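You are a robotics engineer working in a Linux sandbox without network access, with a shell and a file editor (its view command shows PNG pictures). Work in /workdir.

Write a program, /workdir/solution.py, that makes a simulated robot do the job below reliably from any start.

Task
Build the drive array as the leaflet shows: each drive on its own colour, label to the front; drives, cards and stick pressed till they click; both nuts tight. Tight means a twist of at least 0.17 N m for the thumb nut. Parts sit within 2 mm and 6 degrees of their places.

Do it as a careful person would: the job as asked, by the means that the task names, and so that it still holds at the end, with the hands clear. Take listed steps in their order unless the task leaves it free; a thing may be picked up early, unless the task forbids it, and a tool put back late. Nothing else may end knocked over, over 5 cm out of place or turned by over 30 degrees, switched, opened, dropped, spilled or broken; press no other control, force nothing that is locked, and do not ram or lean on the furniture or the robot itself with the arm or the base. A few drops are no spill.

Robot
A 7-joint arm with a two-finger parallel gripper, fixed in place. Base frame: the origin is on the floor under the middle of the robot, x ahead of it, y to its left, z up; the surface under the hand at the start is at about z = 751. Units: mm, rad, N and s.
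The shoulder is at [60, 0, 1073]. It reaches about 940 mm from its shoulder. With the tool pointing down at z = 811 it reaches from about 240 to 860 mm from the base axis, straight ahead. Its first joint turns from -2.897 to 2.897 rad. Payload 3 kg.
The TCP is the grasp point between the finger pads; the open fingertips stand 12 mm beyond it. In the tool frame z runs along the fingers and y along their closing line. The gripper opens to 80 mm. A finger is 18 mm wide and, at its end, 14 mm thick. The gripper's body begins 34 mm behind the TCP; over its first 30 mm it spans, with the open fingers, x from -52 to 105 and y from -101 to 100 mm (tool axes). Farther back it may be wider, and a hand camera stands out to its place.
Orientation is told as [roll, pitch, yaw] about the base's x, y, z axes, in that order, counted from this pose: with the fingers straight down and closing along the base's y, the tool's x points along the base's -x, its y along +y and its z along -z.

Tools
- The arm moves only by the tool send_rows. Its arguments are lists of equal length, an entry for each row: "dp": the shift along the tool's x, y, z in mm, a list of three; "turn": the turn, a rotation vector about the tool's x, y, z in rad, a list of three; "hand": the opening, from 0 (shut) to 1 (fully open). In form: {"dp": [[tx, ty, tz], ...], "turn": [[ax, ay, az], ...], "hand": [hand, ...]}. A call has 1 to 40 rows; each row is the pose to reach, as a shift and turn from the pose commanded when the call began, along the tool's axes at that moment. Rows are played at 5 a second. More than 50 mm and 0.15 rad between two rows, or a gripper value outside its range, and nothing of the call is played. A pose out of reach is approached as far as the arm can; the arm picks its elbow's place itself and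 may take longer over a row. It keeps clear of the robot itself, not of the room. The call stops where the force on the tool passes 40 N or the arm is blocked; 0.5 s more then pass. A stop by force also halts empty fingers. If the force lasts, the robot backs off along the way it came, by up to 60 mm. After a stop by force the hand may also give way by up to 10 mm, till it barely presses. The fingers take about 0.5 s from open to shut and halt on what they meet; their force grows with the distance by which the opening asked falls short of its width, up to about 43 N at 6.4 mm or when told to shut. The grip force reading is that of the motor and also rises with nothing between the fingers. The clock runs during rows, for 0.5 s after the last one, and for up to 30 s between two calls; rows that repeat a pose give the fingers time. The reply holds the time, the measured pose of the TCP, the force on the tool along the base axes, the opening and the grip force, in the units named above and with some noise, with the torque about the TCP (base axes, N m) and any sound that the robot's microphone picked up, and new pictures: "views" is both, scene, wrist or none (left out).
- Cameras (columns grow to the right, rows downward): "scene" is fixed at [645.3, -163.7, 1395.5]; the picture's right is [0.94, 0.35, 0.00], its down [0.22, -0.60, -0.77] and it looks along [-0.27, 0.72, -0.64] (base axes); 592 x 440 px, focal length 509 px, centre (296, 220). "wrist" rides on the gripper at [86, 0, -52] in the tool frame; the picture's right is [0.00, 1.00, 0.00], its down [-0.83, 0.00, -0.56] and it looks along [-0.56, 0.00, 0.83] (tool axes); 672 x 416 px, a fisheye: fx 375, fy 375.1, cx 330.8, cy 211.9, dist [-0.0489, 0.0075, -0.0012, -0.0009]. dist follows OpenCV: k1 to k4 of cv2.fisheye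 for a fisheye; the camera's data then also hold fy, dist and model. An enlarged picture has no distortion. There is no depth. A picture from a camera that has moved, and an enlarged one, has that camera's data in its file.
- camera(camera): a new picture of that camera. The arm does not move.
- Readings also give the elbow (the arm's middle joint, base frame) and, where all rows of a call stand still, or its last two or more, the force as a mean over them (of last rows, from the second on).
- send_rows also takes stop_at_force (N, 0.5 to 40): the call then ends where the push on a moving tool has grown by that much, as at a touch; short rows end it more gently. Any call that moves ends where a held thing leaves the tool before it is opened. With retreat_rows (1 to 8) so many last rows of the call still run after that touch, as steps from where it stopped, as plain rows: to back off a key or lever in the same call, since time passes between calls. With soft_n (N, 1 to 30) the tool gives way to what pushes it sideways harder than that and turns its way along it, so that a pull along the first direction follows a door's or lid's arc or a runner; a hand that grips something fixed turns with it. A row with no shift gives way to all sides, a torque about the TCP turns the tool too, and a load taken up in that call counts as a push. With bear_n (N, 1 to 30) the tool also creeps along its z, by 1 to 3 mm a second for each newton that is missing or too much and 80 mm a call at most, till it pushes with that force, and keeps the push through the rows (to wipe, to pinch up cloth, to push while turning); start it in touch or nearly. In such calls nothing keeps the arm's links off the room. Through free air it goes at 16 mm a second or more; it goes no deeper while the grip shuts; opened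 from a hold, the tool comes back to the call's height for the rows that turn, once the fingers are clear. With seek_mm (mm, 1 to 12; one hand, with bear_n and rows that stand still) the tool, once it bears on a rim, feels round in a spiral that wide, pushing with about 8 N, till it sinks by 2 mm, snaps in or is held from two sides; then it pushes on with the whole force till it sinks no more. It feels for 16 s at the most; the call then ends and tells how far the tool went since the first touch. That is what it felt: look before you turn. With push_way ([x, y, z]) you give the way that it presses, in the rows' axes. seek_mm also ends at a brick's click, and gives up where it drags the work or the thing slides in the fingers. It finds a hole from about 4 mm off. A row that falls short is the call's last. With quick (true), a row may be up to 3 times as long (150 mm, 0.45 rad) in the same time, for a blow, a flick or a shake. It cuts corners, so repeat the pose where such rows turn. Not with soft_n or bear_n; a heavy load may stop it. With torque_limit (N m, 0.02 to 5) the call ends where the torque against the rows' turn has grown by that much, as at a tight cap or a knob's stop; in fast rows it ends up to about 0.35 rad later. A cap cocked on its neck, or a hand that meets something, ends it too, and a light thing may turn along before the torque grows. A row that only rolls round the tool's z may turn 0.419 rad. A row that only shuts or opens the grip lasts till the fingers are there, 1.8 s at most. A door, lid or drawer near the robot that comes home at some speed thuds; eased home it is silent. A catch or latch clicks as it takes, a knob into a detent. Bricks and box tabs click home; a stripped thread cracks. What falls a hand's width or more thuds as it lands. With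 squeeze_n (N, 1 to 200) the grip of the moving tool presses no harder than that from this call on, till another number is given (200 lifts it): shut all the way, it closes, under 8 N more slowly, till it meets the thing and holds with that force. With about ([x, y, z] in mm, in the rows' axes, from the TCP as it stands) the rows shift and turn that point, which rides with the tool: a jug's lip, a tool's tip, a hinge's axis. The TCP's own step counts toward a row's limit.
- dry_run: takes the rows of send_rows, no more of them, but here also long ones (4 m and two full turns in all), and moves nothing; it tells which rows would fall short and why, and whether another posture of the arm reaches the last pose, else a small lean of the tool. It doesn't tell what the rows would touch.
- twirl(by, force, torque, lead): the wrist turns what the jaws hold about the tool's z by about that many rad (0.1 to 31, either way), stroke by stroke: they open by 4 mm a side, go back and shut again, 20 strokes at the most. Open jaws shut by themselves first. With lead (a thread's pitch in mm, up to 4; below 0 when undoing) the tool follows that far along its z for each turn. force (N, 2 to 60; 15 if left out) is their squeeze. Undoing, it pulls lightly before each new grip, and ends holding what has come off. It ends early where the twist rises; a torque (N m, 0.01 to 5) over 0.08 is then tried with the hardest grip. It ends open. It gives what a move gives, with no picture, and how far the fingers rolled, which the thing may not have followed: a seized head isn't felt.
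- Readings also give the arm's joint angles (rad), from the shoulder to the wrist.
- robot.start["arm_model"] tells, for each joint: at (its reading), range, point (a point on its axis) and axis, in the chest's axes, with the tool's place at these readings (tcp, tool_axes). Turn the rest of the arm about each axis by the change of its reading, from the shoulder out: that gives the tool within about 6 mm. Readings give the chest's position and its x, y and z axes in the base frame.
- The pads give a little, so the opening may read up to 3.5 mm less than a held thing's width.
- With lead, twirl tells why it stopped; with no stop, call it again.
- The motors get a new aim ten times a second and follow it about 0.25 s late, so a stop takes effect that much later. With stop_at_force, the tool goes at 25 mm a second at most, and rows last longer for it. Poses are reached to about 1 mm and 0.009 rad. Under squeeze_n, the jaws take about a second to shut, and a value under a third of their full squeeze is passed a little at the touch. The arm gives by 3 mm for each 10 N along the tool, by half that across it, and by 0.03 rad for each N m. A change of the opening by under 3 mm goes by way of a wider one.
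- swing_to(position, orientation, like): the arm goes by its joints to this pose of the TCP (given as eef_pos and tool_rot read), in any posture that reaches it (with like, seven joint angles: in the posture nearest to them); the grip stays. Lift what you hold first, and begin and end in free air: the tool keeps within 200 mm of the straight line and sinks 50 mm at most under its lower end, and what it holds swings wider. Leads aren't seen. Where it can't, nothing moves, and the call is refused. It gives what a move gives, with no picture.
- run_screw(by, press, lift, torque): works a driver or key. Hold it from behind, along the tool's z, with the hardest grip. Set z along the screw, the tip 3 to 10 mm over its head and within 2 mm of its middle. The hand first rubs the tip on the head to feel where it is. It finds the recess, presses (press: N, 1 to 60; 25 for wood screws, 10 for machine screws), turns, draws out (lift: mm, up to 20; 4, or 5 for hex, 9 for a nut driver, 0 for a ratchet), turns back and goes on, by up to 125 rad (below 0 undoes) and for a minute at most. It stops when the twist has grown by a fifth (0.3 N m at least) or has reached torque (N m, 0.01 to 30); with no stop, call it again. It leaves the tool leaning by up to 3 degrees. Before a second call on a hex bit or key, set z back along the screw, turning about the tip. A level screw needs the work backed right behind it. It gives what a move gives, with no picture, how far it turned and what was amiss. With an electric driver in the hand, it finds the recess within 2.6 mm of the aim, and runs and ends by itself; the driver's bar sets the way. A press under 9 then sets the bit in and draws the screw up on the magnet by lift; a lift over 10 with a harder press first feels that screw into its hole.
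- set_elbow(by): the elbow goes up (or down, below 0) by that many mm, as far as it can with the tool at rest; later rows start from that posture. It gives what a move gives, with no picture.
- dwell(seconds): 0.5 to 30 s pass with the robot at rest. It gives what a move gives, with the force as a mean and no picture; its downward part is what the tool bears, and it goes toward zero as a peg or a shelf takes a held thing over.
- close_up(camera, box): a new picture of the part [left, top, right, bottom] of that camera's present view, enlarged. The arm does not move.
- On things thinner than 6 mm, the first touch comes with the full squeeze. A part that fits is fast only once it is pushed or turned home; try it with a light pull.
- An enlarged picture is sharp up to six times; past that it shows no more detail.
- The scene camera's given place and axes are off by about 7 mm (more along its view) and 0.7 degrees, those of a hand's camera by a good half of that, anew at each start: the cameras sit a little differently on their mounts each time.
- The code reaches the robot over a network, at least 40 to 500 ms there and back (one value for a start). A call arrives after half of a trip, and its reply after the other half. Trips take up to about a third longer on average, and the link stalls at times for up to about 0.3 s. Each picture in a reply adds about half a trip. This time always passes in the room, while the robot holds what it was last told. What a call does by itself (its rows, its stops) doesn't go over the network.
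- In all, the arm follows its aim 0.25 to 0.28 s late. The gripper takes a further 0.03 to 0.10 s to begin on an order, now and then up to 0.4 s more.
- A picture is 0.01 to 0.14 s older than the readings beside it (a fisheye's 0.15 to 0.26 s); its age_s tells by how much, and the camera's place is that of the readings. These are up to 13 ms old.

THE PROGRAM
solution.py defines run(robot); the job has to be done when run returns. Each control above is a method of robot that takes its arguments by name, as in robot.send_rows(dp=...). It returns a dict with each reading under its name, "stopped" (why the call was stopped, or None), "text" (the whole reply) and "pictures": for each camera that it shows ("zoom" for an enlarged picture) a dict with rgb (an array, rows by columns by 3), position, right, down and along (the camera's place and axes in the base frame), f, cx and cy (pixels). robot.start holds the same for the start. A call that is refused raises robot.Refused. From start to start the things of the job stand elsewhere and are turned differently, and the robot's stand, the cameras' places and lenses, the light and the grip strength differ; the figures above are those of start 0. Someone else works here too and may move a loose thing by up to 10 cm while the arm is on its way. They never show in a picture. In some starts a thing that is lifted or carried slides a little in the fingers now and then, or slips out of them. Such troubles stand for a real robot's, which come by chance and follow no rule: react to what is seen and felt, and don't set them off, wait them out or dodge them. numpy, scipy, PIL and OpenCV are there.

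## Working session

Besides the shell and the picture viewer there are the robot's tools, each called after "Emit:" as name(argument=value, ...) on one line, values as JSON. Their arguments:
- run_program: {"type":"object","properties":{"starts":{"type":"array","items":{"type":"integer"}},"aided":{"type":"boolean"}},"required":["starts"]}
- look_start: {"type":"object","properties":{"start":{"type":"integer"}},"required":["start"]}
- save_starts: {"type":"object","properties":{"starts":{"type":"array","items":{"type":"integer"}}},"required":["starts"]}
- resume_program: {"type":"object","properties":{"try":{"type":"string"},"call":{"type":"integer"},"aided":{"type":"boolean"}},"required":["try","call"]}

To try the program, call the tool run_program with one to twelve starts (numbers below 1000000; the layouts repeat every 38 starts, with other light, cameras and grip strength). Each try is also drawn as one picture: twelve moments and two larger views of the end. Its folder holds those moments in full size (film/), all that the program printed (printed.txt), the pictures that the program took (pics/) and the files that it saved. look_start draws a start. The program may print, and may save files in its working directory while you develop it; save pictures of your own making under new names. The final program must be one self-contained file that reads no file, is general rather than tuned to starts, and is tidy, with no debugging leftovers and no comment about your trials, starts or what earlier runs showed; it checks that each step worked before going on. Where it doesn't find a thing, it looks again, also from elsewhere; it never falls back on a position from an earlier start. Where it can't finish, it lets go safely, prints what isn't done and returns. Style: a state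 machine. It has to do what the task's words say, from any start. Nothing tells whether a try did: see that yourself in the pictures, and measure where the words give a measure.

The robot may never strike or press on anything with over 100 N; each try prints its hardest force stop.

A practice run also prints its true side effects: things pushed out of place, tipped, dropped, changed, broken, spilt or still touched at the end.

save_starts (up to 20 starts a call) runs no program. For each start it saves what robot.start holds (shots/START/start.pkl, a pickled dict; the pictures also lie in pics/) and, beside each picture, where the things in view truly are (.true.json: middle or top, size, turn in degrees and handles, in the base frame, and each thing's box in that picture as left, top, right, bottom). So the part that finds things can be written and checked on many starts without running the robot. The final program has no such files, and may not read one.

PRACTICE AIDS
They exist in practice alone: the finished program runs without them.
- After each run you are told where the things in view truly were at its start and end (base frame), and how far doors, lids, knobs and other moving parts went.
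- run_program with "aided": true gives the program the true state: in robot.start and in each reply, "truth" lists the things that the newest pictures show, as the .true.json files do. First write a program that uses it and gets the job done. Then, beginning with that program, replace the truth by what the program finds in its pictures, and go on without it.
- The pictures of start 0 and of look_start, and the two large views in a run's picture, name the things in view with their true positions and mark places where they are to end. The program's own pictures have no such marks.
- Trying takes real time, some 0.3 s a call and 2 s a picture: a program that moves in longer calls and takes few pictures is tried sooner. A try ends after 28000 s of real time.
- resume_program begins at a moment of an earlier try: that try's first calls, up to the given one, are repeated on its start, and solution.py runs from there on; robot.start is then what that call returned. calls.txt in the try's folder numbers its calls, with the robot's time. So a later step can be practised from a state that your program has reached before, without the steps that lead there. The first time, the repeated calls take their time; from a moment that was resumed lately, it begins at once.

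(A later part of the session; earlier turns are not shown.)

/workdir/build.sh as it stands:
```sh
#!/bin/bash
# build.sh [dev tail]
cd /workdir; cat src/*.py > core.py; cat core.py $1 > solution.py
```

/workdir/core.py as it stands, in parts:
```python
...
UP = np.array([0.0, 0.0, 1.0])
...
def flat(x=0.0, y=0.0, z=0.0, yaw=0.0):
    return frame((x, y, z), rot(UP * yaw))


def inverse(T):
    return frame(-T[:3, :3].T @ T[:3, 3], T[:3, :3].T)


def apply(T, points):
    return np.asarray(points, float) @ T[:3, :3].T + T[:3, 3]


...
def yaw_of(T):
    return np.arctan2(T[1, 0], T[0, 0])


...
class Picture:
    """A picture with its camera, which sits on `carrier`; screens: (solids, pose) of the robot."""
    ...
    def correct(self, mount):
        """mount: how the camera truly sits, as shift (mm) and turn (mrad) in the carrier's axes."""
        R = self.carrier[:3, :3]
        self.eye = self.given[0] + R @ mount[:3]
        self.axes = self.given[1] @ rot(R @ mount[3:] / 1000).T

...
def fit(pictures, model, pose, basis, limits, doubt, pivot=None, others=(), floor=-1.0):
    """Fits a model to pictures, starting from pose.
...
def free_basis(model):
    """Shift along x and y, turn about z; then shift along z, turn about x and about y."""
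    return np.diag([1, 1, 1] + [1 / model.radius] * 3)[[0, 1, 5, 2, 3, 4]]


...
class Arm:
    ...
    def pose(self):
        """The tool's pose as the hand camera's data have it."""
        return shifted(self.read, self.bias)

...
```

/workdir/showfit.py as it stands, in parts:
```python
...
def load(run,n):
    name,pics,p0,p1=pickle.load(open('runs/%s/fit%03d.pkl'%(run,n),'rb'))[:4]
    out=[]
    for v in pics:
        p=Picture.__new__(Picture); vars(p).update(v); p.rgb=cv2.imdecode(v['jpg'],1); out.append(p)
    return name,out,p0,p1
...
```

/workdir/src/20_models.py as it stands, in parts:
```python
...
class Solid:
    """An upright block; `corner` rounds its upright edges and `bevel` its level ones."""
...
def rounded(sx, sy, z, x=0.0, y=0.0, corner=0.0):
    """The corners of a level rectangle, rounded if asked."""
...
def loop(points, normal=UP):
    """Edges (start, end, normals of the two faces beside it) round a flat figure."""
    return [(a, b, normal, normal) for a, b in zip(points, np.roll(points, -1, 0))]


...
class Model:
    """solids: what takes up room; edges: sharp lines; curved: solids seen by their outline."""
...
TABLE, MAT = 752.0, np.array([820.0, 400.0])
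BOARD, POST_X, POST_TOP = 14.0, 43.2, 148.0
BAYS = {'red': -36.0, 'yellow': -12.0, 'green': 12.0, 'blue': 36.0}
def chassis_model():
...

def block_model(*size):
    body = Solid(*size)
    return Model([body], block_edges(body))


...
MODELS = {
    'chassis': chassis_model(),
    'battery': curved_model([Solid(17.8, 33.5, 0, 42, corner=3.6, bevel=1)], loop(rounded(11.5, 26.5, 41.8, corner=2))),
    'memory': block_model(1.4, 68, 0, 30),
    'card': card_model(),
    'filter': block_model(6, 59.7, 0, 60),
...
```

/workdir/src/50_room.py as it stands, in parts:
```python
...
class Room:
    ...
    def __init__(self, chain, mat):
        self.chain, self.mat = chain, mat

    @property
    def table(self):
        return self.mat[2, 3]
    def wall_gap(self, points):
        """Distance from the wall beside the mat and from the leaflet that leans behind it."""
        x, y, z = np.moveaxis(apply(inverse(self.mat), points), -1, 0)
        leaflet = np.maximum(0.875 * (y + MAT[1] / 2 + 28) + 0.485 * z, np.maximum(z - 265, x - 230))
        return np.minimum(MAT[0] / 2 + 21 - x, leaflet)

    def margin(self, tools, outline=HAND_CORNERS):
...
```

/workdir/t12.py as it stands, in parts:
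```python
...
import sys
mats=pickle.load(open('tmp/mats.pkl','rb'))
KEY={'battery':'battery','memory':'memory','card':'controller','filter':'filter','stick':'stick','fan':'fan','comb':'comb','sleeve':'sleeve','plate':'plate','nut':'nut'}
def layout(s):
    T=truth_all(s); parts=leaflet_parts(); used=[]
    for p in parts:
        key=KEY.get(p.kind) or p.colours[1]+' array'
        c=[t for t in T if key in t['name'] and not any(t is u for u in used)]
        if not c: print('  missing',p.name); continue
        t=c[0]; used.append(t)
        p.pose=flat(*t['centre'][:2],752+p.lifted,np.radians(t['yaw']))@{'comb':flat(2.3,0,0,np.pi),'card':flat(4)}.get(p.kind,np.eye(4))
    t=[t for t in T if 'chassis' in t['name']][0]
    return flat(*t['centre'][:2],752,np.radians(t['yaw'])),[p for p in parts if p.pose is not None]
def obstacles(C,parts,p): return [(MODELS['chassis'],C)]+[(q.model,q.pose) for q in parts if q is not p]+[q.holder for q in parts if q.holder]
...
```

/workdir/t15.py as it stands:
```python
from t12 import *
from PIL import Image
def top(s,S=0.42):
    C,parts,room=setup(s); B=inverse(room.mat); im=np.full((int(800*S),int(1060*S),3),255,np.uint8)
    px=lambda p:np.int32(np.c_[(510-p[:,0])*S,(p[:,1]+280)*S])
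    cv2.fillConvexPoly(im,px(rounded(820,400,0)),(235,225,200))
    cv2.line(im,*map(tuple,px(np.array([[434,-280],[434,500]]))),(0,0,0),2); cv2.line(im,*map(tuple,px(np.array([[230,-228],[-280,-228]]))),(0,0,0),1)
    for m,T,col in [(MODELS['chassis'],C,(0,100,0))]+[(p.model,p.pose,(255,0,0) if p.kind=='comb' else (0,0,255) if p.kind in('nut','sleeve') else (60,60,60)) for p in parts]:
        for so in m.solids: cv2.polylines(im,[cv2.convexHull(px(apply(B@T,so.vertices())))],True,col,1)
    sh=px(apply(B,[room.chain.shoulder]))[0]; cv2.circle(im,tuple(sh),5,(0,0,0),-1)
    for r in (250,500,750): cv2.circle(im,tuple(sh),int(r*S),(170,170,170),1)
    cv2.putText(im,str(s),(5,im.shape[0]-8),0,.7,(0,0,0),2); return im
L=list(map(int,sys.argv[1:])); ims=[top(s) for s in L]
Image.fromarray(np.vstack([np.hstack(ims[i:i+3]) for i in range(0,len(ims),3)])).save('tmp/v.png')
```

```bash
cd /workdir && python3 - <<'E'
import re
s=open('src/20_models.py').read()
s=s.replace('''def block_model(*size):''','''def leaflet_model():
    """The sheet's outline; the origin is in the middle of its foot, and its face looks along +y."""
    x, top = LEAFLET[0] / 2, LEAFLET[1] * LEAFLET_UP
    figure = np.array([(-x, 0, 0), (x, 0, 0), top + (x, 0, 0), top - (x, 0, 0)])
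    return Model([Solid(2 * x, 1, -2, -1)], loop(figure, np.cross(LEAFLET_UP, (1, 0, 0))), step=12)


def block_model(*size):''')
s=s.replace('''BOARD, POST_X''','''LEAFLET, LEAFLET_UP = (420.0, 297.0), np.array([0, -0.5, 0.866])
BOARD, POST_X''',1)
s=s.replace('''    'chassis': chassis_model(),
''','''    'mat': Model([Solid(*MAT, -1, 0)], loop(rounded(*MAT, 0)), step=15),
    'leaflet': leaflet_model(),
    'chassis': chassis_model(),
''')
open('src/20_models.py','w').write(s)
E
./build.sh; cat > t20.py <<'E'
from t12 import *
from showfit import overlay,Image
out={}; ims=[]
for s in range(38):
    st=pickle.load(open(f'shots/{s}/start.pkl','rb')); C,parts=layout(s)
    p=Picture(st['pictures']['scene'],np.eye(4),np.zeros(6),[]); m=MODELS['chassis']
    f=fit([p],m,C,free_basis(m),[20,20,4,4],[6,6,4,4,2,2],UP*20)
    # camera shift only, from the chassis
    d=(C-f.pose)[:3,3]; p.correct(np.r_[d,0,0,0])
    M=MODELS['mat']; g=fit([p],M,mats[s],free_basis(M)[:3],[25,25,14],[9,9,9])
    L=MODELS['leaflet']; h=fit([p],L,g.pose@flat(-60,-260),free_basis(L)[:3],[50,30,28],[30,20,20],pivot=np.zeros(3))
    R=inverse(g.pose)@h.pose; out[s]=(g.pose,h.pose,h.quality)
    print(s,'%.2f'%f.quality,d.round(0),'mat %.2f'%g.quality,(inverse(mats[s])@g.pose)[:2,3].round(0),'%.1f'%np.degrees(yaw_of(g.pose)),'leaf %.2f'%h.quality,R[:2,3].round(0),'%.1f'%np.degrees(yaw_of(R)),'C',apply(inverse(g.pose),C[:3,3])[:2].round(0))
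pickle.dump(out,open('tmp/rooms.pkl','wb'))
E
python3 t20.py
```

```text
0 0.99 [ 4.  2. -2.] mat 0.76 [ -1. -17.] 134.2 leaf 0.87 [ -41. -275.] 0.5 C [-70. -35.]
1 0.80 [ 1. 19.  3.] mat 0.66 [ 7. -3.] 134.4 leaf 0.98 [ -14. -252.] -1.3 C [-71. -67.]
2 0.94 [  2.   6. -17.] mat 0.58 [-1.  6.] 90.6 leaf 1.00 [ -99. -264.] 5.1 C [-72. -67.]
  missing second thumb nut
3 0.97 [ 3. -2. -3.] mat 0.68 [-17.  -0.] 134.8 leaf 1.00 [ -33. -267.] 1.7 C [-29. -28.]
4 0.79 [ -2.   1. -11.] mat 0.54 [-8.  6.] 134.9 leaf 0.73 [ -45. -269.] -0.8 C [-23. -50.]
5 0.96 [ 17.  -9. -10.] mat 0.65 [ -5. -12.] 90.0 leaf 0.95 [ -19. -271.] -2.9 C [-71. -90.]
  missing second thumb nut
6 0.98 [ 9. -3. -8.] mat 0.64 [-4. -5.] 89.5 leaf 0.49 [ -39. -252.] -2.7 C [-54. -58.]
7 0.75 [ 6. -5. 14.] mat 0.64 [3. 2.] 90.5 leaf 0.71 [ -59. -272.] 8.1 C [-60. -60.]
8 0.91 [ 1.  3. -5.] mat 0.55 [11.  5.] 135.6 leaf 1.00 [ -54. -254.] -2.3 C [ -52. -142.]
9 0.73 [-8. -2.  7.] mat 0.55 [-1.  8.] 134.9 leaf 0.77 [-111. -270.] -1.9 C [-67. -53.]
10 0.68 [ 2. 22.  2.] mat 0.55 [ -6. -13.] 134.9 leaf 0.80 [ -64. -279.] 1.6 C [-64. -36.]
11 0.97 [ 4. -1. -5.] mat 0.49 [27. -4.] 90.0 leaf 0.87 [ -87. -252.] 0.1 C [-106.  -19.]
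12 0.95 [-14.  18. -15.] mat 0.55 [15. 14.] 134.9 leaf 0.84 [ -96. -244.] -0.3 C [-90. -23.]
13 0.96 [19. -7. -5.] mat 0.60 [-17.  -4.] 135.6 leaf 0.55 [ -87. -270.] 2.3 C [-95.   7.]
14 0.98 [-3.  8. -1.] mat 0.58 [-9. 10.] 89.4 leaf 0.75 [ -61. -252.] 3.5 C [-56. -50.]
15 0.79 [ 8.  2. -0.] mat 0.78 [-3.  6.] 134.9 leaf 0.64 [ -72. -270.] -3.6 C [ -54. -116.]
16 0.87 [-2.  3. -2.] mat 0.54 [0. 4.] 134.3 leaf 0.78 [ -49. -262.] -1.9 C [-57. -45.]
17 0.99 [21.  1.  1.] mat 0.54 [  9. -15.] 90.7 leaf 0.64 [-100. -252.] 0.2 C [-148.   36.]
18 0.94 [  3.  14. -16.] mat 0.53 [14. 12.] 89.8 leaf 1.00 [ -53. -259.] 5.8 C [-71. -58.]
19 0.97 [-13.   8.   2.] mat 0.61 [23. -7.] 134.9 leaf 0.41 [ -69. -249.] 1.1 C [-129.  -39.]
20 0.75 [15. 21. -1.] mat 0.61 [15.  3.] 89.5 leaf 0.61 [ -61. -237.] -2.5 C [-61. -18.]
21 0.90 [ 3. -5.  4.] mat 0.60 [-18.   4.] 135.1 leaf 1.00 [ -31. -249.] -0.3 C [-56. -36.]
22 0.97 [-11.   6.  -9.] mat 0.57 [26.  2.] 135.1 leaf 0.80 [-120. -272.] -0.2 C [-74. -39.]
23 0.96 [ 3. -4. -1.] mat 0.62 [22.  8.] 44.7 leaf 0.85 [ -39. -244.] 4.3 C [-116.    8.]
24 0.84 [ 9. -3. -3.] mat 0.59 [ 7. -0.] 135.2 leaf 1.00 [ -55. -284.] -1.5 C [-67. -62.]
25 0.95 [  9.  -0. -16.] mat 0.57 [-20.   8.] 90.3 leaf 1.00 [ -45. -253.] 0.6 C [-47.  -9.]
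26 0.97 [12. 14. -8.] mat 0.59 [-5. -2.] 135.7 leaf 0.72 [-119. -274.] -2.9 C [-48. -21.]
27 0.96 [11. -7. -2.] mat 0.68 [ 24. -12.] 89.4 leaf 0.71 [ -71. -264.] 1.4 C [-78. -31.]
28 0.99 [2. 7. 3.] mat 0.66 [1. 4.] 134.8 leaf 0.44 [ -44. -248.] -1.1 C [-78. -85.]
29 0.87 [-5.  4. -0.] mat 0.56 [-13.   5.] 134.9 leaf 0.87 [ -27. -285.] -1.2 C [ -60. -108.]
30 0.89 [ -2. -16.   4.] mat 0.67 [-3. 15.] 135.2 leaf 0.56 [ -89. -272.] 7.2 C [-70. -66.]
31 0.91 [-15.  -0.   8.] mat 0.50 [11. 14.] 135.1 leaf 0.88 [ -62. -262.] -2.5 C [-53. -57.]
32 0.82 [15. -3. -5.] mat 0.63 [ 9. -3.] 89.9 leaf 0.63 [-108. -262.] -6.8 C [-58. -15.]
33 0.97 [ 2. -0.  0.] mat 0.55 [2. 8.] 134.6 leaf 0.86 [ -43. -266.] 3.9 C [-85. -79.]
34 0.95 [3. 3. 9.] mat 0.54 [21.  1.] 135.0 leaf 0.79 [ -14. -260.] 5.6 C [-106.  -60.]
35 0.95 [ 4.  5. -3.] mat 0.63 [12. -5.] 134.9 leaf 0.62 [ -83. -263.] -0.8 C [-84. -66.]
36 0.94 [-10.  23.  -6.] mat 0.74 [13.  0.] 134.5 leaf 0.70 [ -10. -272.] 1.2 C [-60. -49.]
37 0.96 [14.  2.  2.] mat 0.52 [-3. -8.] 135.5 leaf 0.72 [-112. -272.] 1.6 C [-52. -72.]
```

```bash
cd /workdir && python3 - <<'E'
s=open('src/50_room.py').read()
s=s.replace('''        self.chain, self.mat = chain, mat

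''','''        self.chain, self.mat = chain, mat
        self.leaflet = mat @ flat(20, -MAT[1] / 2 - 25)

''')
s=s.replace('''        x, y, z = np.moveaxis(apply(inverse(self.mat), points), -1, 0)
        leaflet = np.maximum(0.875 * (y + MAT[1] / 2 + 28) + 0.485 * z, np.maximum(z - 265, x - 230))
        return np.minimum(MAT[0] / 2 + 21 - x, leaflet)
''','''        p = apply(inverse(self.leaflet), points)
        beyond = np.maximum(p @ LEAFLET_UP - LEAFLET[1], p[..., 0] - LEAFLET[0] / 2) - 8
        leaflet = np.maximum(p @ np.cross(LEAFLET_UP, (1, 0, 0)) - 3, beyond)
        return np.minimum(MAT[0] / 2 + 21 - apply(inverse(self.mat), points)[..., 0], leaflet)
''')
open('src/50_room.py','w').write(s)
s=open('t12.py').read()
s=s.replace("mats=pickle.load(open('tmp/mats.pkl','rb'))","ROOMS=pickle.load(open('tmp/rooms.pkl','rb')); mats={s:v[0] for s,v in ROOMS.items()}")
s=s.replace("mats[s])\n","mats[s]); room.leaflet=ROOMS[s][1]\n")
s=s.replace("    return flat(*t['centre'][:2],752,np.radians(t['yaw'])),[p","    if s in MEMFIRST: parts[0],parts[1]=parts[1],parts[0]\n    return flat(*t['centre'][:2],752,np.radians(t['yaw'])),[p")
s=s.replace("def layout(s):","MEMFIRST=(1,3,4,7,12,15,20,21,26,27,29,32,33,36)\ndef layout(s):")
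open('t12.py','w').write(s)
E
./build.sh; python3 -c "
import numpy as np; print(np.cross([0,-.5,.866],(1,0,0)))"; (python3 t12.py $(seq 0 2 37) > tmp/a.txt & python3 t12.py $(seq 1 2 37) > tmp/b.txt; wait); sort -n tmp/a.txt tmp/b.txt
```

```text
[-0.     0.866  0.5  ]
  missing second thumb nut
  missing second thumb nut
0 17s VIA comb 2.4 w20 l0 o2 z8 > comb 0.8 w20 l21 o33 z8 | COMB NONE-pick r=776
1 17s VIA nut 2.1 w24 l14 o0 z4 > nut 0.3 w24 l0 o0 z1
2 14s VIA comb 3.3 w20 l14 o2 z8 > comb 1.5 w20 l14 o33 z1 | VIA comb 3.1 w20 l0 o2 z8 > comb 1.6 w20 l14 o44 z1 | SLEEVE NONE-pick r=853
3 13s VIA comb 3.3 w20 l14 o2 z8 > comb 1.5 w20 l14 o33 z1 | comb 2.8 w20 l14 o44 z1 | VIA driv 2.1 w69 l21 o0 z8 > driv 0.2 w9 l0 o0 z8
4 12s COMB NONE-pick r=707 | COMB NONE-place r=788
5 14s VIA comb 3.5 w20 l7 o11 z4 > comb 0.8 w20 l21 o33 z8 | VIA comb 3.2 w20 l7 o2 z8 > comb 1.6 w20 l14 o44 z1
6 12s comb 3.2 w20 l14 o22 z1 | VIA nut 2.8 w24 l28 o0 z1 > nut 0.6 w24 l0 o0 z1
7 18s BATTERY NONE-place r=433 | VIA comb 4.5 w20 l0 o33 z4 > comb 1.6 w20 l14 o44 z1 | COMB NONE-place r=639 | VIA nut 2.9 w24 l14 o0 z4 > nut 0.9 w24 l0 o0 z1 | VIA nut 2.8 w24 l14 o0 z4 > nut 0.9 w24 l0 o0 z1
8 17s comb 2.6 w20 l14 o44 z1 | VIA comb 2.4 w20 l0 o2 z8 > comb 0.8 w20 l21 o33 z8 | VIA nut 2.4 w24 l14 o0 z4 > nut 0.4 w24 l0 o0 z1
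9 15s VIA comb 3.2 w20 l7 o2 z8 > comb 1.6 w20 l14 o44 z1
10 17s MEMORY NONE-place r=571 | CARD r=539 | comb 2.8 w20 l21 o22 z1 | comb 2.9 w20 l14 o33 z1 | VIA nut 2.4 w24 l14 o0 z4 > nut 0.6 w24 l0 o0 z1 | VIA nut 2.4 w24 l14 o0 z4 > nut 0.6 w24 l0 o0 z1
11 17s VIA comb 4.4 w20 l14 o33 z8 > comb 2.0 w20 l14 o33 z1 | VIA driv 2.2 w69 l21 o0 z8 > driv 0.2 w9 l0 o0 z8
12 18s VIA comb 3.2 w20 l7 o2 z8 > comb 1.6 w20 l14 o44 z1 | COMB NONE-place r=719
13 20s VIA comb 2.8 w20 l0 o2 z4 > comb 1.0 w20 l14 o33 z1 | NUT NONE-pick r=288
14 19s memo 3.0 w4 l36 o28 z9 | VIA comb 4.2 w20 l14 o33 z4 > comb 1.6 w20 l14 o44 z1 | SLEEVE NONE-pick r=868
15 17s VIA comb 4.7 w20 l0 o2 z8 > comb 1.7 w20 l14 o44 z1 | comb 2.8 w20 l21 o44 z8 | VIA nut 2.4 w24 l14 o0 z4 > nut 0.6 w24 l0 o0 z1
16 20s VIA comb 3.1 w20 l0 o33 z8 > comb 0.9 w20 l14 o33 z1
17 20s memo 3.3 w4 l36 o28 z2 | COMB NONE-pick r=724 | VIA nut 2.1 w24 l14 o0 z4 > nut 0.3 w24 l0 o0 z1 | VIA nut 2.5 w24 l14 o0 z4 > nut 0.5 w24 l0 o0 z1
18 17s VIA comb 4.4 w20 l7 o2 z4 > comb 1.6 w20 l14 o44 z1 | VIA nut 2.6 w24 l21 o0 z1 > nut 0.6 w24 l0 o0 z1
19 18s 
20 19s comb 2.6 w20 l14 o44 z1 | COMB NONE-pick NONE-place r=679 | VIA nut 2.5 w24 l14 o0 z4 > nut 0.6 w24 l0 o0 z1
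21 19s COMB NONE-pick r=738 | VIA nut 2.5 w24 l14 o0 z4 > nut 0.6 w24 l0 o0 z1
22 20s VIA batt 2.5 w17 l14 o0 z8 > batt 0.7 w33 l7 o0 z5 | card 2.5 w1 l36 o41 z8 | VIA comb 3.2 w20 l7 o2 z8 > comb 1.6 w20 l14 o44 z1 | VIA nut 2.4 w24 l14 o0 z4 > nut 0.5 w24 l0 o0 z1 | VIA nut 2.4 w24 l14 o0 z4 > nut 0.5 w24 l0 o0 z1
23 16s COMB NONE-pick r=674
24 15s VIA comb 4.9 w20 l36 o2 z4 > comb 1.1 w20 l14 o33 z1 | comb 3.1 w20 l28 o22 z1
25 16s VIA comb 3.7 w20 l7 o33 z4 > comb 1.7 w20 l14 o44 z1 | COMB NONE-place r=598 | VIA nut 2.3 w24 l14 o0 z4 > nut 0.4 w24 l0 o0 z1
26 16s comb 2.7 w20 l14 o22 z1 | VIA comb 3.9 w20 l0 o22 z8 > comb 1.9 w20 l21 o33 z8
27 20s batt 2.5 w17 l21 o10 z8 | CARD r=492 | VIA comb 3.4 w20 l7 o2 z8 > comb 1.6 w20 l14 o44 z1
28 17s VIA comb 3.1 w20 l7 o11 z8 > comb 0.8 w20 l21 o33 z8 | VIA nut 2.5 w24 l14 o0 z1 > nut 0.6 w24 l0 o0 z1
29 15s VIA comb 3.4 w20 l7 o11 z8 > comb 1.7 w20 l14 o44 z1 | VIA comb 5.2 w20 l14 o44 z8 > comb 2.3 w20 l21 o44 z8
30 15s COMB NONE-pick r=646 | VIA nut 2.3 w24 l14 o0 z4 > nut 0.5 w24 l0 o0 z1
31 14s COMB NONE-pick r=737
32 16s comb 4.8 w20 l21 o11 z1 | COMB NONE-place r=645 | VIA nut 2.8 w24 l21 o0 z1 > nut 0.7 w24 l0 o0 z1 | VIA nut 2.8 w24 l21 o0 z1 > nut 0.7 w24 l0 o0 z1
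33 18s VIA fan 2.6 w24 l0 o0 z8 > fan 0.9 w59 l0 o0 z4 | COMB NONE-pick r=863 | VIA comb 3.6 w20 l7 o33 z8 > comb 0.9 w20 l21 o33 z8 | VIA driv 2.1 w69 l21 o0 z8 > driv 0.2 w9 l0 o0 z8
34 13s VIA comb 2.6 w20 l7 o11 z8 > comb 0.8 w20 l21 o33 z8 | VIA nut 2.1 w24 l14 o0 z4 > nut 0.3 w24 l0 o0 z1
35 14s VIA nut 2.2 w24 l14 o0 z4 > nut 0.3 w24 l0 o0 z1
36 9s comb 2.5 w20 l21 o44 z8
37 13s VIA comb 3.5 w20 l7 o11 z4 > comb 1.6 w20 l14 o44 z1 | VIA comb 4.3 w20 l7 o22 z8 > comb 2.0 w20 l21 o33 z8 | VIA nut 2.3 w24 l14 o0 z4 > nut 0.5 w24 l0 o0 z1
```

```bash
cd /workdir && sed -i 's/cv2.line(im,\*map(tuple,px(np.array(\[\[230,-228\],\[-280,-228\]\]))),(0,0,0),1)/cv2.line(im,*map(tuple,px(apply(B@room.leaflet,[[210,0,0],[-210,0,0]]))),(0,0,0),1)/' t15.py && python3 t15.py 0 4 17 20 21 23 30 31 33
```

```text
(no output)
```

View /workdir/tmp/v.png

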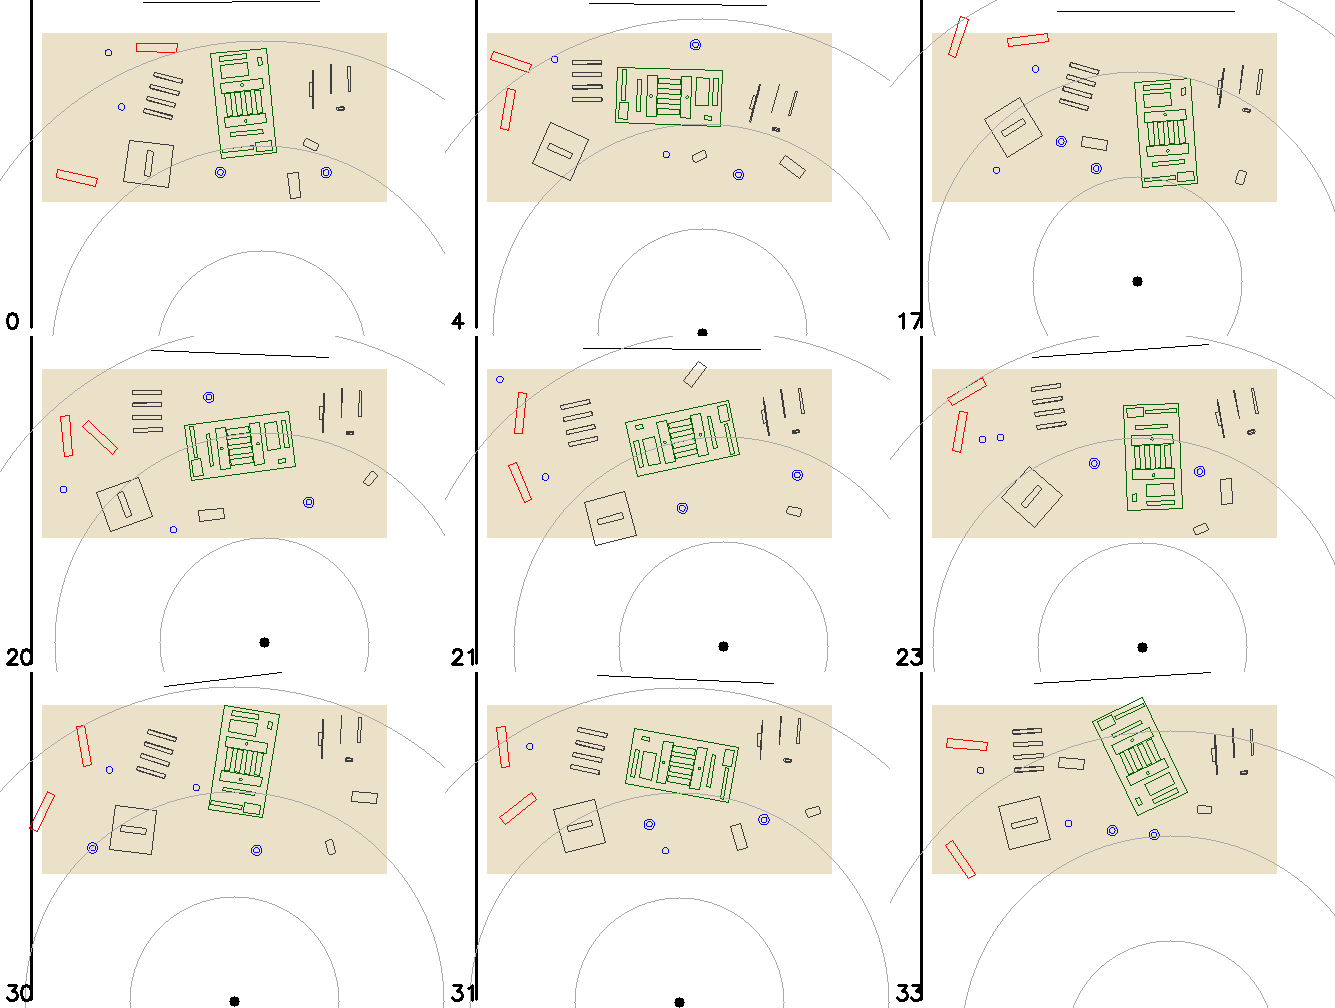

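```bash
cd /workdir && for s in 5 16 19 21 24 28 34 35; do echo "== $s"; grep -E "HELD|left the tool|thud|  plan " runs/027_start$s/log.txt | awk '{ if ($1=="plan") p=$0; else if ($1=="HELD") { v=$0; gsub(/.*\[/,"",v); gsub(/\]/,"",v); n=split(v,a," "); m=0; for(i=1;i<=3;i++){x=a[i]<0?-a[i]:a[i]; if(x>m)m=x}; if (m>4.6) print substr($0,1,100), substr(p,5,50)} else print substr($0,1,60), "...", substr($0,length($0)-90), substr(p,5,50) }' ; done; cat held.py
```

```text
== 5
    HELD #535 insert green array drive [  0.2 -23.6  -0.3   0.   -0.3] plan 0.0 w70 lean0 pad [  0.   0. 102.] [80.  77.8
    HELD #536 release green array drive [  0.2 -23.6  -0.3   0.   -0.3] plan 0.0 w70 lean0 pad [  0.   0. 102.] [80.  77.8
    HELD #573 insert green array drive [ 0.1 24.1 -0.4  0.  -0.2] plan 1.2 w70 lean0 pad [  0.   -6.5 102. ] [80.  7
    HELD #574 release green array drive [ 0.  23.  -0.4  0.  -0.2] plan 1.2 w70 lean0 pad [  0.   -6.5 102. ] [80.  7
    HELD #611 insert yellow array drive [ 0.4 24.3 -0.6  0.  -0.3] plan 0.0 w70 lean0 pad [  0.   0. 102.] [80.  77.8
== 16
    HELD #230 pick black fan [ -0.6  -1.2 -22.9   0.    0. ] plan 0.3 w60 lean14 pad [ 0.   0.  55.5] [73.7 67.
    #230 send_ 5 {'stop_at_force': 5} t488 F [-0.4, -0.4, -0 ...  stopped in row 5: the held thing left the tool; the commanded pose is now the measured one plan 0.3 w60 lean14 pad [ 0.   0.  55.5] [73.7 67.
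TROUBLE fan ('it did not come free (stopped in row 5: the he ... ow 5: the held thing left the tool; the commanded pose is now the measured one)', 'locate') plan 0.3 w60 lean14 pad [ 0.   0.  55.5] [73.7 67.
    HELD #287 insert guide comb [ 2.1  3.   6.   7.  -0.1] plan 0.7 w20 lean21 pad [  2.3 -22.   55.5] [34. 2
    HELD #288 insert guide comb [ 2.4  3.   6.6  9.  -0.1] plan 0.7 w20 lean21 pad [  2.3 -22.   55.5] [34. 2
    HELD #289 skip guide comb [ 2.1  2.4  5.   7.  -0. ] plan 0.7 w20 lean21 pad [  2.3 -22.   55.5] [34. 2
    HELD #290 skip guide comb [2.1 2.8 5.1 0.  0.4] plan 0.7 w20 lean21 pad [  2.3 -22.   55.5] [34. 2
    HELD #291 skip guide comb [ 2.7  2.8  5.6  7.  -0.3] plan 0.7 w20 lean21 pad [  2.3 -22.   55.5] [34. 2
    HELD #456 insert green array drive [-1.3 -0.4  8.1  0.   0.3] plan 1.0 w10 lean0 pad [  0.    0.  105.5] [15.1 1
    HELD #477 pick blue array drive [  0.2  -0.7 -11.8   0.    0.2] plan 0.0 w70 lean0 pad [  0.   0. 102.] [80.  77.8
    HELD #499 skip blue array drive [  0.3   0.7 -14.5   0.   -0.2] plan 0.0 w70 lean0 pad [  0.   0. 102.] [80.  77.8
    HELD #535 insert green array drive [ 0.2 23.9  0.7  0.   0. ] plan 1.2 w70 lean0 pad [  0.   -6.5 102. ] [80.  7
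    HELD #536 release green array drive [-0.  25.   0.7  0.   0. ] plan 1.2 w70 lean0 pad [  0.   -6.5 102. ] [80.  7
    HELD #573 insert yellow array drive [-0.  24.3  0.3  0.   0.1] plan 0.0 w70 lean0 pad [  0.   0. 102.] [80.  77.8
    HELD #574 release yellow array drive [-0.1 24.2  0.3  0.   0.1] plan 0.0 w70 lean0 pad [  0.   0. 102.] [80.  77.8
== 19
    HELD #328 insert guide comb [ 3.3 -2.5  7.4  8.   1. ] plan 2.5 w20 lean14 pad [ 2.3 44.  59. ] [34. 28.]
    HELD #329 insert guide comb [ 4.  -3.6 10.1 11.   1.6] plan 2.5 w20 lean14 pad [ 2.3 44.  59. ] [34. 28.]
    HELD #330 skip guide comb [ 3.  -2.7  7.   8.   0.9] plan 2.5 w20 lean14 pad [ 2.3 44.  59. ] [34. 28.]
    HELD #331 skip guide comb [ 3.4 -3.   7.9 13.   1.1] plan 2.5 w20 lean14 pad [ 2.3 44.  59. ] [34. 28.]
    HELD #332 skip guide comb [ 3.1 -2.7  7.3  9.   1.4] plan 2.5 w20 lean14 pad [ 2.3 44.  59. ] [34. 28.]
    HELD #479 insert green array drive [  0.4 -23.4  -8.5   0.   -0.4] plan 0.0 w70 lean0 pad [  0.   0. 102.] [80.  77.8
    HELD #480 insert green array drive [  0.1 -24.2  -1.1   0.   -0.4] plan 0.0 w70 lean0 pad [  0.   0. 102.] [80.  77.8
    HELD #481 release green array drive [  0.1 -24.2  -1.1   0.   -0.4] plan 0.0 w70 lean0 pad [  0.   0. 102.] [80.  77.8
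    HELD #518 insert green array drive [-0.1 24.  -0.4  0.  -0.6] plan 1.2 w70 lean0 pad [  0.   -6.5 102. ] [80.  7
    HELD #519 release green array drive [-0.1 24.1 -0.2  0.  -0.6] plan 1.2 w70 lean0 pad [  0.   -6.5 102. ] [80.  7
    HELD #556 insert yellow array drive [-0.4 24.6 -0.2  0.  -0.7] plan 0.0 w70 lean0 pad [  0.   0. 102.] [80.  77.8
    HELD #557 release yellow array drive [-0.5 24.5 -0.2  0.  -0.7] plan 0.0 w70 lean0 pad [  0.   0. 102.] [80.  77.8
== 21
    HELD #288 pick long sleeve [ -0.1  -0.6 -11.2   0.  -67.7] plan 0.0 w15 lean0 pad [ 0.  0. 49.] [29. 23.] Tru
    HELD #425 insert green array drive [ -1.4 -23.3  -0.2   0.   -0.2] plan 0.0 w70 lean0 pad [  0.   0. 102.] [80.  77.8
    HELD #426 insert green array drive [ -1.1 -21.2   0.    0.   -0.2] plan 0.0 w70 lean0 pad [  0.   0. 102.] [80.  77.8
    HELD #427 release green array drive [ -1.1 -21.3  -0.1   0.   -0.2] plan 0.0 w70 lean0 pad [  0.   0. 102.] [80.  77.8
    HELD #464 insert green array drive [-0.5 24.1 -0.5  0.  -0.1] plan 1.2 w70 lean0 pad [  0.   -6.5 102. ] [80.  7
    HELD #502 insert yellow array drive [-0.8 24.2 -0.1  0.  -0.2] plan 0.0 w70 lean0 pad [  0.   0. 102.] [80.  77.8
    HELD #503 release yellow array drive [-0.8 24.2  0.   0.  -0.2] plan 0.0 w70 lean0 pad [  0.   0. 102.] [80.  77.8
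== 24
    HELD #141 insert red controller card [-4.7  0.4  0.4  2.   0.8] plan 1.3 w2 lean7 pad [  0.  -31.4  56. ] [15.6  9
    HELD #143 insert red controller card [-5.5  0.8  2.3  4.   0.7] plan 1.3 w2 lean7 pad [  0.  -31.4  56. ] [15.6  9
    #167 swing 0  t363 F [-0.2, 0.4, -0.3] Q [0.01, -0.06, 0 ... at 42 N | stopped: the held thing left the tool; the commanded pose is now the measured one plan 0.0 w60 lean0 pad [ 0.  0. 52.] [73.7 67.7] T
TROUBLE dust filter ('the arm was stopped on its way (the he ... way (the held thing left the tool; the commanded pose is now the measured one)', 'recover') plan 0.0 w60 lean0 pad [ 0.  0. 52.] [73.7 67.7] T
    HELD #474 insert green array drive [  0.8 -23.2  -7.9   0.    0.2] plan 0.0 w70 lean0 pad [  0.   0. 102.] [80.  77.8
    HELD #475 insert green array drive [ -0.  -23.2  -0.1   0.    0.1] plan 0.0 w70 lean0 pad [  0.   0. 102.] [80.  77.8
    HELD #476 release green array drive [  0.1 -23.2  -0.1   0.    0.2] plan 0.0 w70 lean0 pad [  0.   0. 102.] [80.  77.8
    HELD #513 insert green array drive [ 0.1 24.5 -0.5  0.   0.2] plan 1.2 w70 lean0 pad [  0.   -6.5 102. ] [80.  7
    HELD #514 release green array drive [-0.  23.  -0.1  0.   0.2] plan 1.2 w70 lean0 pad [  0.   -6.5 102. ] [80.  7
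    HELD #551 insert yellow array drive [-0.4 24.3  0.2  0.   0.2] plan 0.0 w70 lean0 pad [  0.   0. 102.] [80.  77.8
    HELD #552 release yellow array drive [-0.3 24.3  0.2  0.   0.3] plan 0.0 w70 lean0 pad [  0.   0. 102.] [80.  77.8
    HELD #572 pick top plate [-0.5  0.1 -6.1  0.  -0.1] plan 0.1 w14 lean0 pad [ 0.  0. 15.] [28. 22.] Tru
    HELD #606 pick thumb nut [ -4.    1.2 -19.2  14.   77. ] plan 1.0 w24 lean0 pad [ 0.  0. 19.] [38. 32.] Tru
    HELD #607 pick thumb nut [ -0.8   0.4 -21.1   0.   76. ] plan 1.0 w24 lean0 pad [ 0.  0. 19.] [38. 32.] Tru
    #607 send_ 8  t1274 F [-0.1, -0.17, 0.04] Q [0.01, -0.02 ...  stopped in row 2: the held thing left the tool; the commanded pose is now the measured one plan 1.0 w24 lean0 pad [ 0.  0. 19.] [38. 32.] Tru
== 28
    HELD #513 insert green array drive [ -0.4 -23.9   0.6   0.    0.7] plan 0.0 w70 lean0 pad [  0.   0. 102.] [80.  77.8
    HELD #514 release green array drive [ -0.4 -23.9   0.6   0.    0.7] plan 0.0 w70 lean0 pad [  0.   0. 102.] [80.  77.8
    HELD #550 insert green array drive [-0.6 23.3 -7.6  0.   0.7] plan 1.2 w70 lean0 pad [  0.   -6.5 105.5] [80.  7
    HELD #551 insert green array drive [-0.6 23.5  0.2  0.   0.8] plan 1.2 w70 lean0 pad [  0.   -6.5 105.5] [80.  7
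    HELD #552 release green array drive [-1.1 24.2  0.3  0.   0.8] plan 1.2 w70 lean0 pad [  0.   -6.5 105.5] [80.  7
    HELD #588 insert yellow array drive [ 0.2 23.8 -7.2  0.  -0.4] plan 0.0 w70 lean0 pad [  0.   0. 102.] [80.  77.8
    HELD #589 insert yellow array drive [ 0.5 23.9  0.4  0.  -0.3] plan 0.0 w70 lean0 pad [  0.   0. 102.] [80.  77.8
    HELD #590 release yellow array drive [ 0.4 24.   0.5  0.  -0.4] plan 0.0 w70 lean0 pad [  0.   0. 102.] [80.  77.8
    HELD #625 skip top plate [ 0.2 -0.4 -5.4  1.  -0.3] plan 0.5 w14 lean14 pad [ 0.   0.  18.5] [28. 22.]
== 34
    HELD #153 pick red controller card [ -3.6   2.6 -13.4   6.    0.4] plan 1.3 w2 lean7 pad [ 0.  31.4 56. ] [15.6  9.6]
    HELD #156 carry red controller card [ -3.3   4.  -14.7   8.    0.5] plan 1.3 w2 lean7 pad [ 0.  31.4 56. ] [15.6  9.6]
    HELD #165 insert red controller card [-4.1 -1.9 -9.7  3.   0.1] plan 1.3 w2 lean7 pad [ 0.  31.4 56. ] [15.6  9.6]
    HELD #171 insert red controller card [-0.8 -1.6 -9.2  6.   0.7] plan 1.3 w2 lean7 pad [ 0.  31.4 56. ] [15.6  9.6]
    HELD #176 skip red controller card [ -2.5  -1.  -10.    4.   -0.2] plan 1.3 w2 lean7 pad [ 0.  31.4 56. ] [15.6  9.6]
    HELD #210 skip red controller card [-3.1  0.7 -8.8  2.  -0.3] plan 1.3 w2 lean7 pad [ 0.  31.4 56. ] [15.6  9.6]
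    HELD #233 skip red controller card [-4.1  1.  -8.3  0.   0.6] plan 1.3 w2 lean7 pad [ 0.  31.4 56. ] [15.6  9.6]
    HELD #234 skip red controller card [-4.1  1.4 -8.1  2.   0.5] plan 1.3 w2 lean7 pad [ 0.  31.4 56. ] [15.6  9.6]
    #263 send_ 3  t488 F [0.08, 0.1, 0.13] Q [0.0, -0.01, 0. ...     #263 send_ 3  t488 F [0.08, 0.1, 0.13] Q [0.0, -0.01, 0.0] o 80.1  heard: thud plan 0.2 w60 lean0 pad [ 0.  0. 52.] [73.7 67.7] T
    #311 send_ 3  t573 F [-0.26, 0.07, 0.08] Q [-0.02, -0.02 ...     #311 send_ 3  t573 F [-0.26, 0.07, 0.08] Q [-0.02, -0.02, 0.0] o 80.1  heard: thud plan 0.1 w8 lean0 pad [ 0.   0.  42.5] [22. 16.] T
    #396 send_ 3  t752 F [-0.02, -0.08, 0.07] Q [0.02, 0.0,  ...     #396 send_ 3  t752 F [-0.02, -0.08, 0.07] Q [0.02, 0.0, -0.02] o 79.8  heard: thud plan 1.2 w20 lean14 pad [  2.3 -33.   59. ] [34. 2
    #538 swing 0  t1008 F [-1.0, 1.2, 0.0] Q [-0.04, 0.02, 0 ...     #538 swing 0  t1008 F [-1.0, 1.2, 0.0] Q [-0.04, 0.02, 0.0] o 14.2  heard: thud plan 0.1 w15 lean7 pad [ 0.  0. 49.] [29. 23.] Tru
    HELD #692 pick red array drive [-0.2  0.1 -7.3  0.  -0.1] plan 0.0 w70 lean0 pad [  0.   0. 102.] [80.  77.8
    HELD #695 carry red array drive [  0.   -0.3 -14.2   0.   -0.4] plan 0.0 w70 lean0 pad [  0.   0. 102.] [80.  77.8
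    #768 send_ 11 {'stop_at_force': 8} t1441 F [0.1, -0.9, 0 ...  stopped in row 6: the held thing left the tool; the commanded pose is now the measured one plan 0.8 w24 lean0 pad [ 0.  0. 19.] [38. 32.] Tru
TROUBLE first thumb nut ('the arm was stopped on its way (st ... w 6: the held thing left the tool; the commanded pose is now the measured one)', 'recover') plan 0.8 w24 lean0 pad [ 0.  0. 19.] [38. 32.] Tru
    #820 send_ 3  t1552 F [-0.02, -0.01, -0.24] Q [0.01, -0. ...     #820 send_ 3  t1552 F [-0.02, -0.01, -0.24] Q [0.01, -0.03, -0.03] o 80.3  heard: thud plan 0.2 w24 lean0 pad [ 0.   0.  15.5] [38. 32.] 
== 35
    HELD #510 insert green array drive [ -0.2 -24.4  -0.    0.   -0.5] plan 0.0 w70 lean0 pad [  0.   0. 102.] [80.  77.8
    HELD #547 insert green array drive [-0.7 22.9 -7.9  0.  -0.3] plan 1.2 w70 lean0 pad [  0.   -6.5 102. ] [80.  7
    HELD #548 insert green array drive [-0.5 23.8 -0.4  0.  -0.3] plan 1.2 w70 lean0 pad [  0.   -6.5 102. ] [80.  7
    HELD #549 release green array drive [-0.5 23.8 -0.4  0.  -0.3] plan 1.2 w70 lean0 pad [  0.   -6.5 102. ] [80.  7
    HELD #585 insert yellow array drive [-0.2 23.1 -8.4  0.  -0.7] plan 0.0 w70 lean0 pad [  0.   0. 102.] [80.  77.8
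    HELD #586 insert yellow array drive [ 0.4 23.7 -0.5  0.  -0.7] plan 0.0 w70 lean0 pad [  0.   0. 102.] [80.  77.8
    HELD #587 release yellow array drive [-0.3 22.7 -0.6  0.  -0.7] plan 0.0 w70 lean0 pad [  0.   0. 102.] [80.  77.8
import sys,re,glob
import numpy as np
for d in sorted(glob.glob('runs/%s_start*'%sys.argv[1])):
    print('==',d[5:]); part=''; first=None; out=[]
    for l in open(d+'/log.txt'):
        m=re.match(r'#(\d+) pic\d+ locate (.*) \(',l)
        if m: part=m.group(2); first=None
        m=re.match(r'\s+HELD #(\d+) (\w+) (.*) \[(.*)\]',l)
        if m:
            v=np.array(m.group(4).split(),float)
            if first is None: first=v
            if np.abs(v-first)[:3].max()>2.4 or abs(v[3])>3 or (abs(v[4]-first[4])>3 and 'nut' not in part and 'sleeve' not in part and m.group(2)!='tighten'):
                if m.group(2) not in('tighten','release'): out.append('%s #%s %s %s'%(part.split()[-1],m.group(1),m.group(2),' '.join('%g'%x for x in v.round(0))))
        if 'TROUBLE' in l and 'stopped in row 1: the force' not in l: out.append('T '+l[8:110].strip())
    print('\n'.join('   '+o for o in out[:int(sys.argv[2]) if len(sys.argv)>2 else 14]))
```

```bash
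cd /workdir && python3 t15.py 7 10 27 13 2 14 12 25 32
```

```text
(no output)
```

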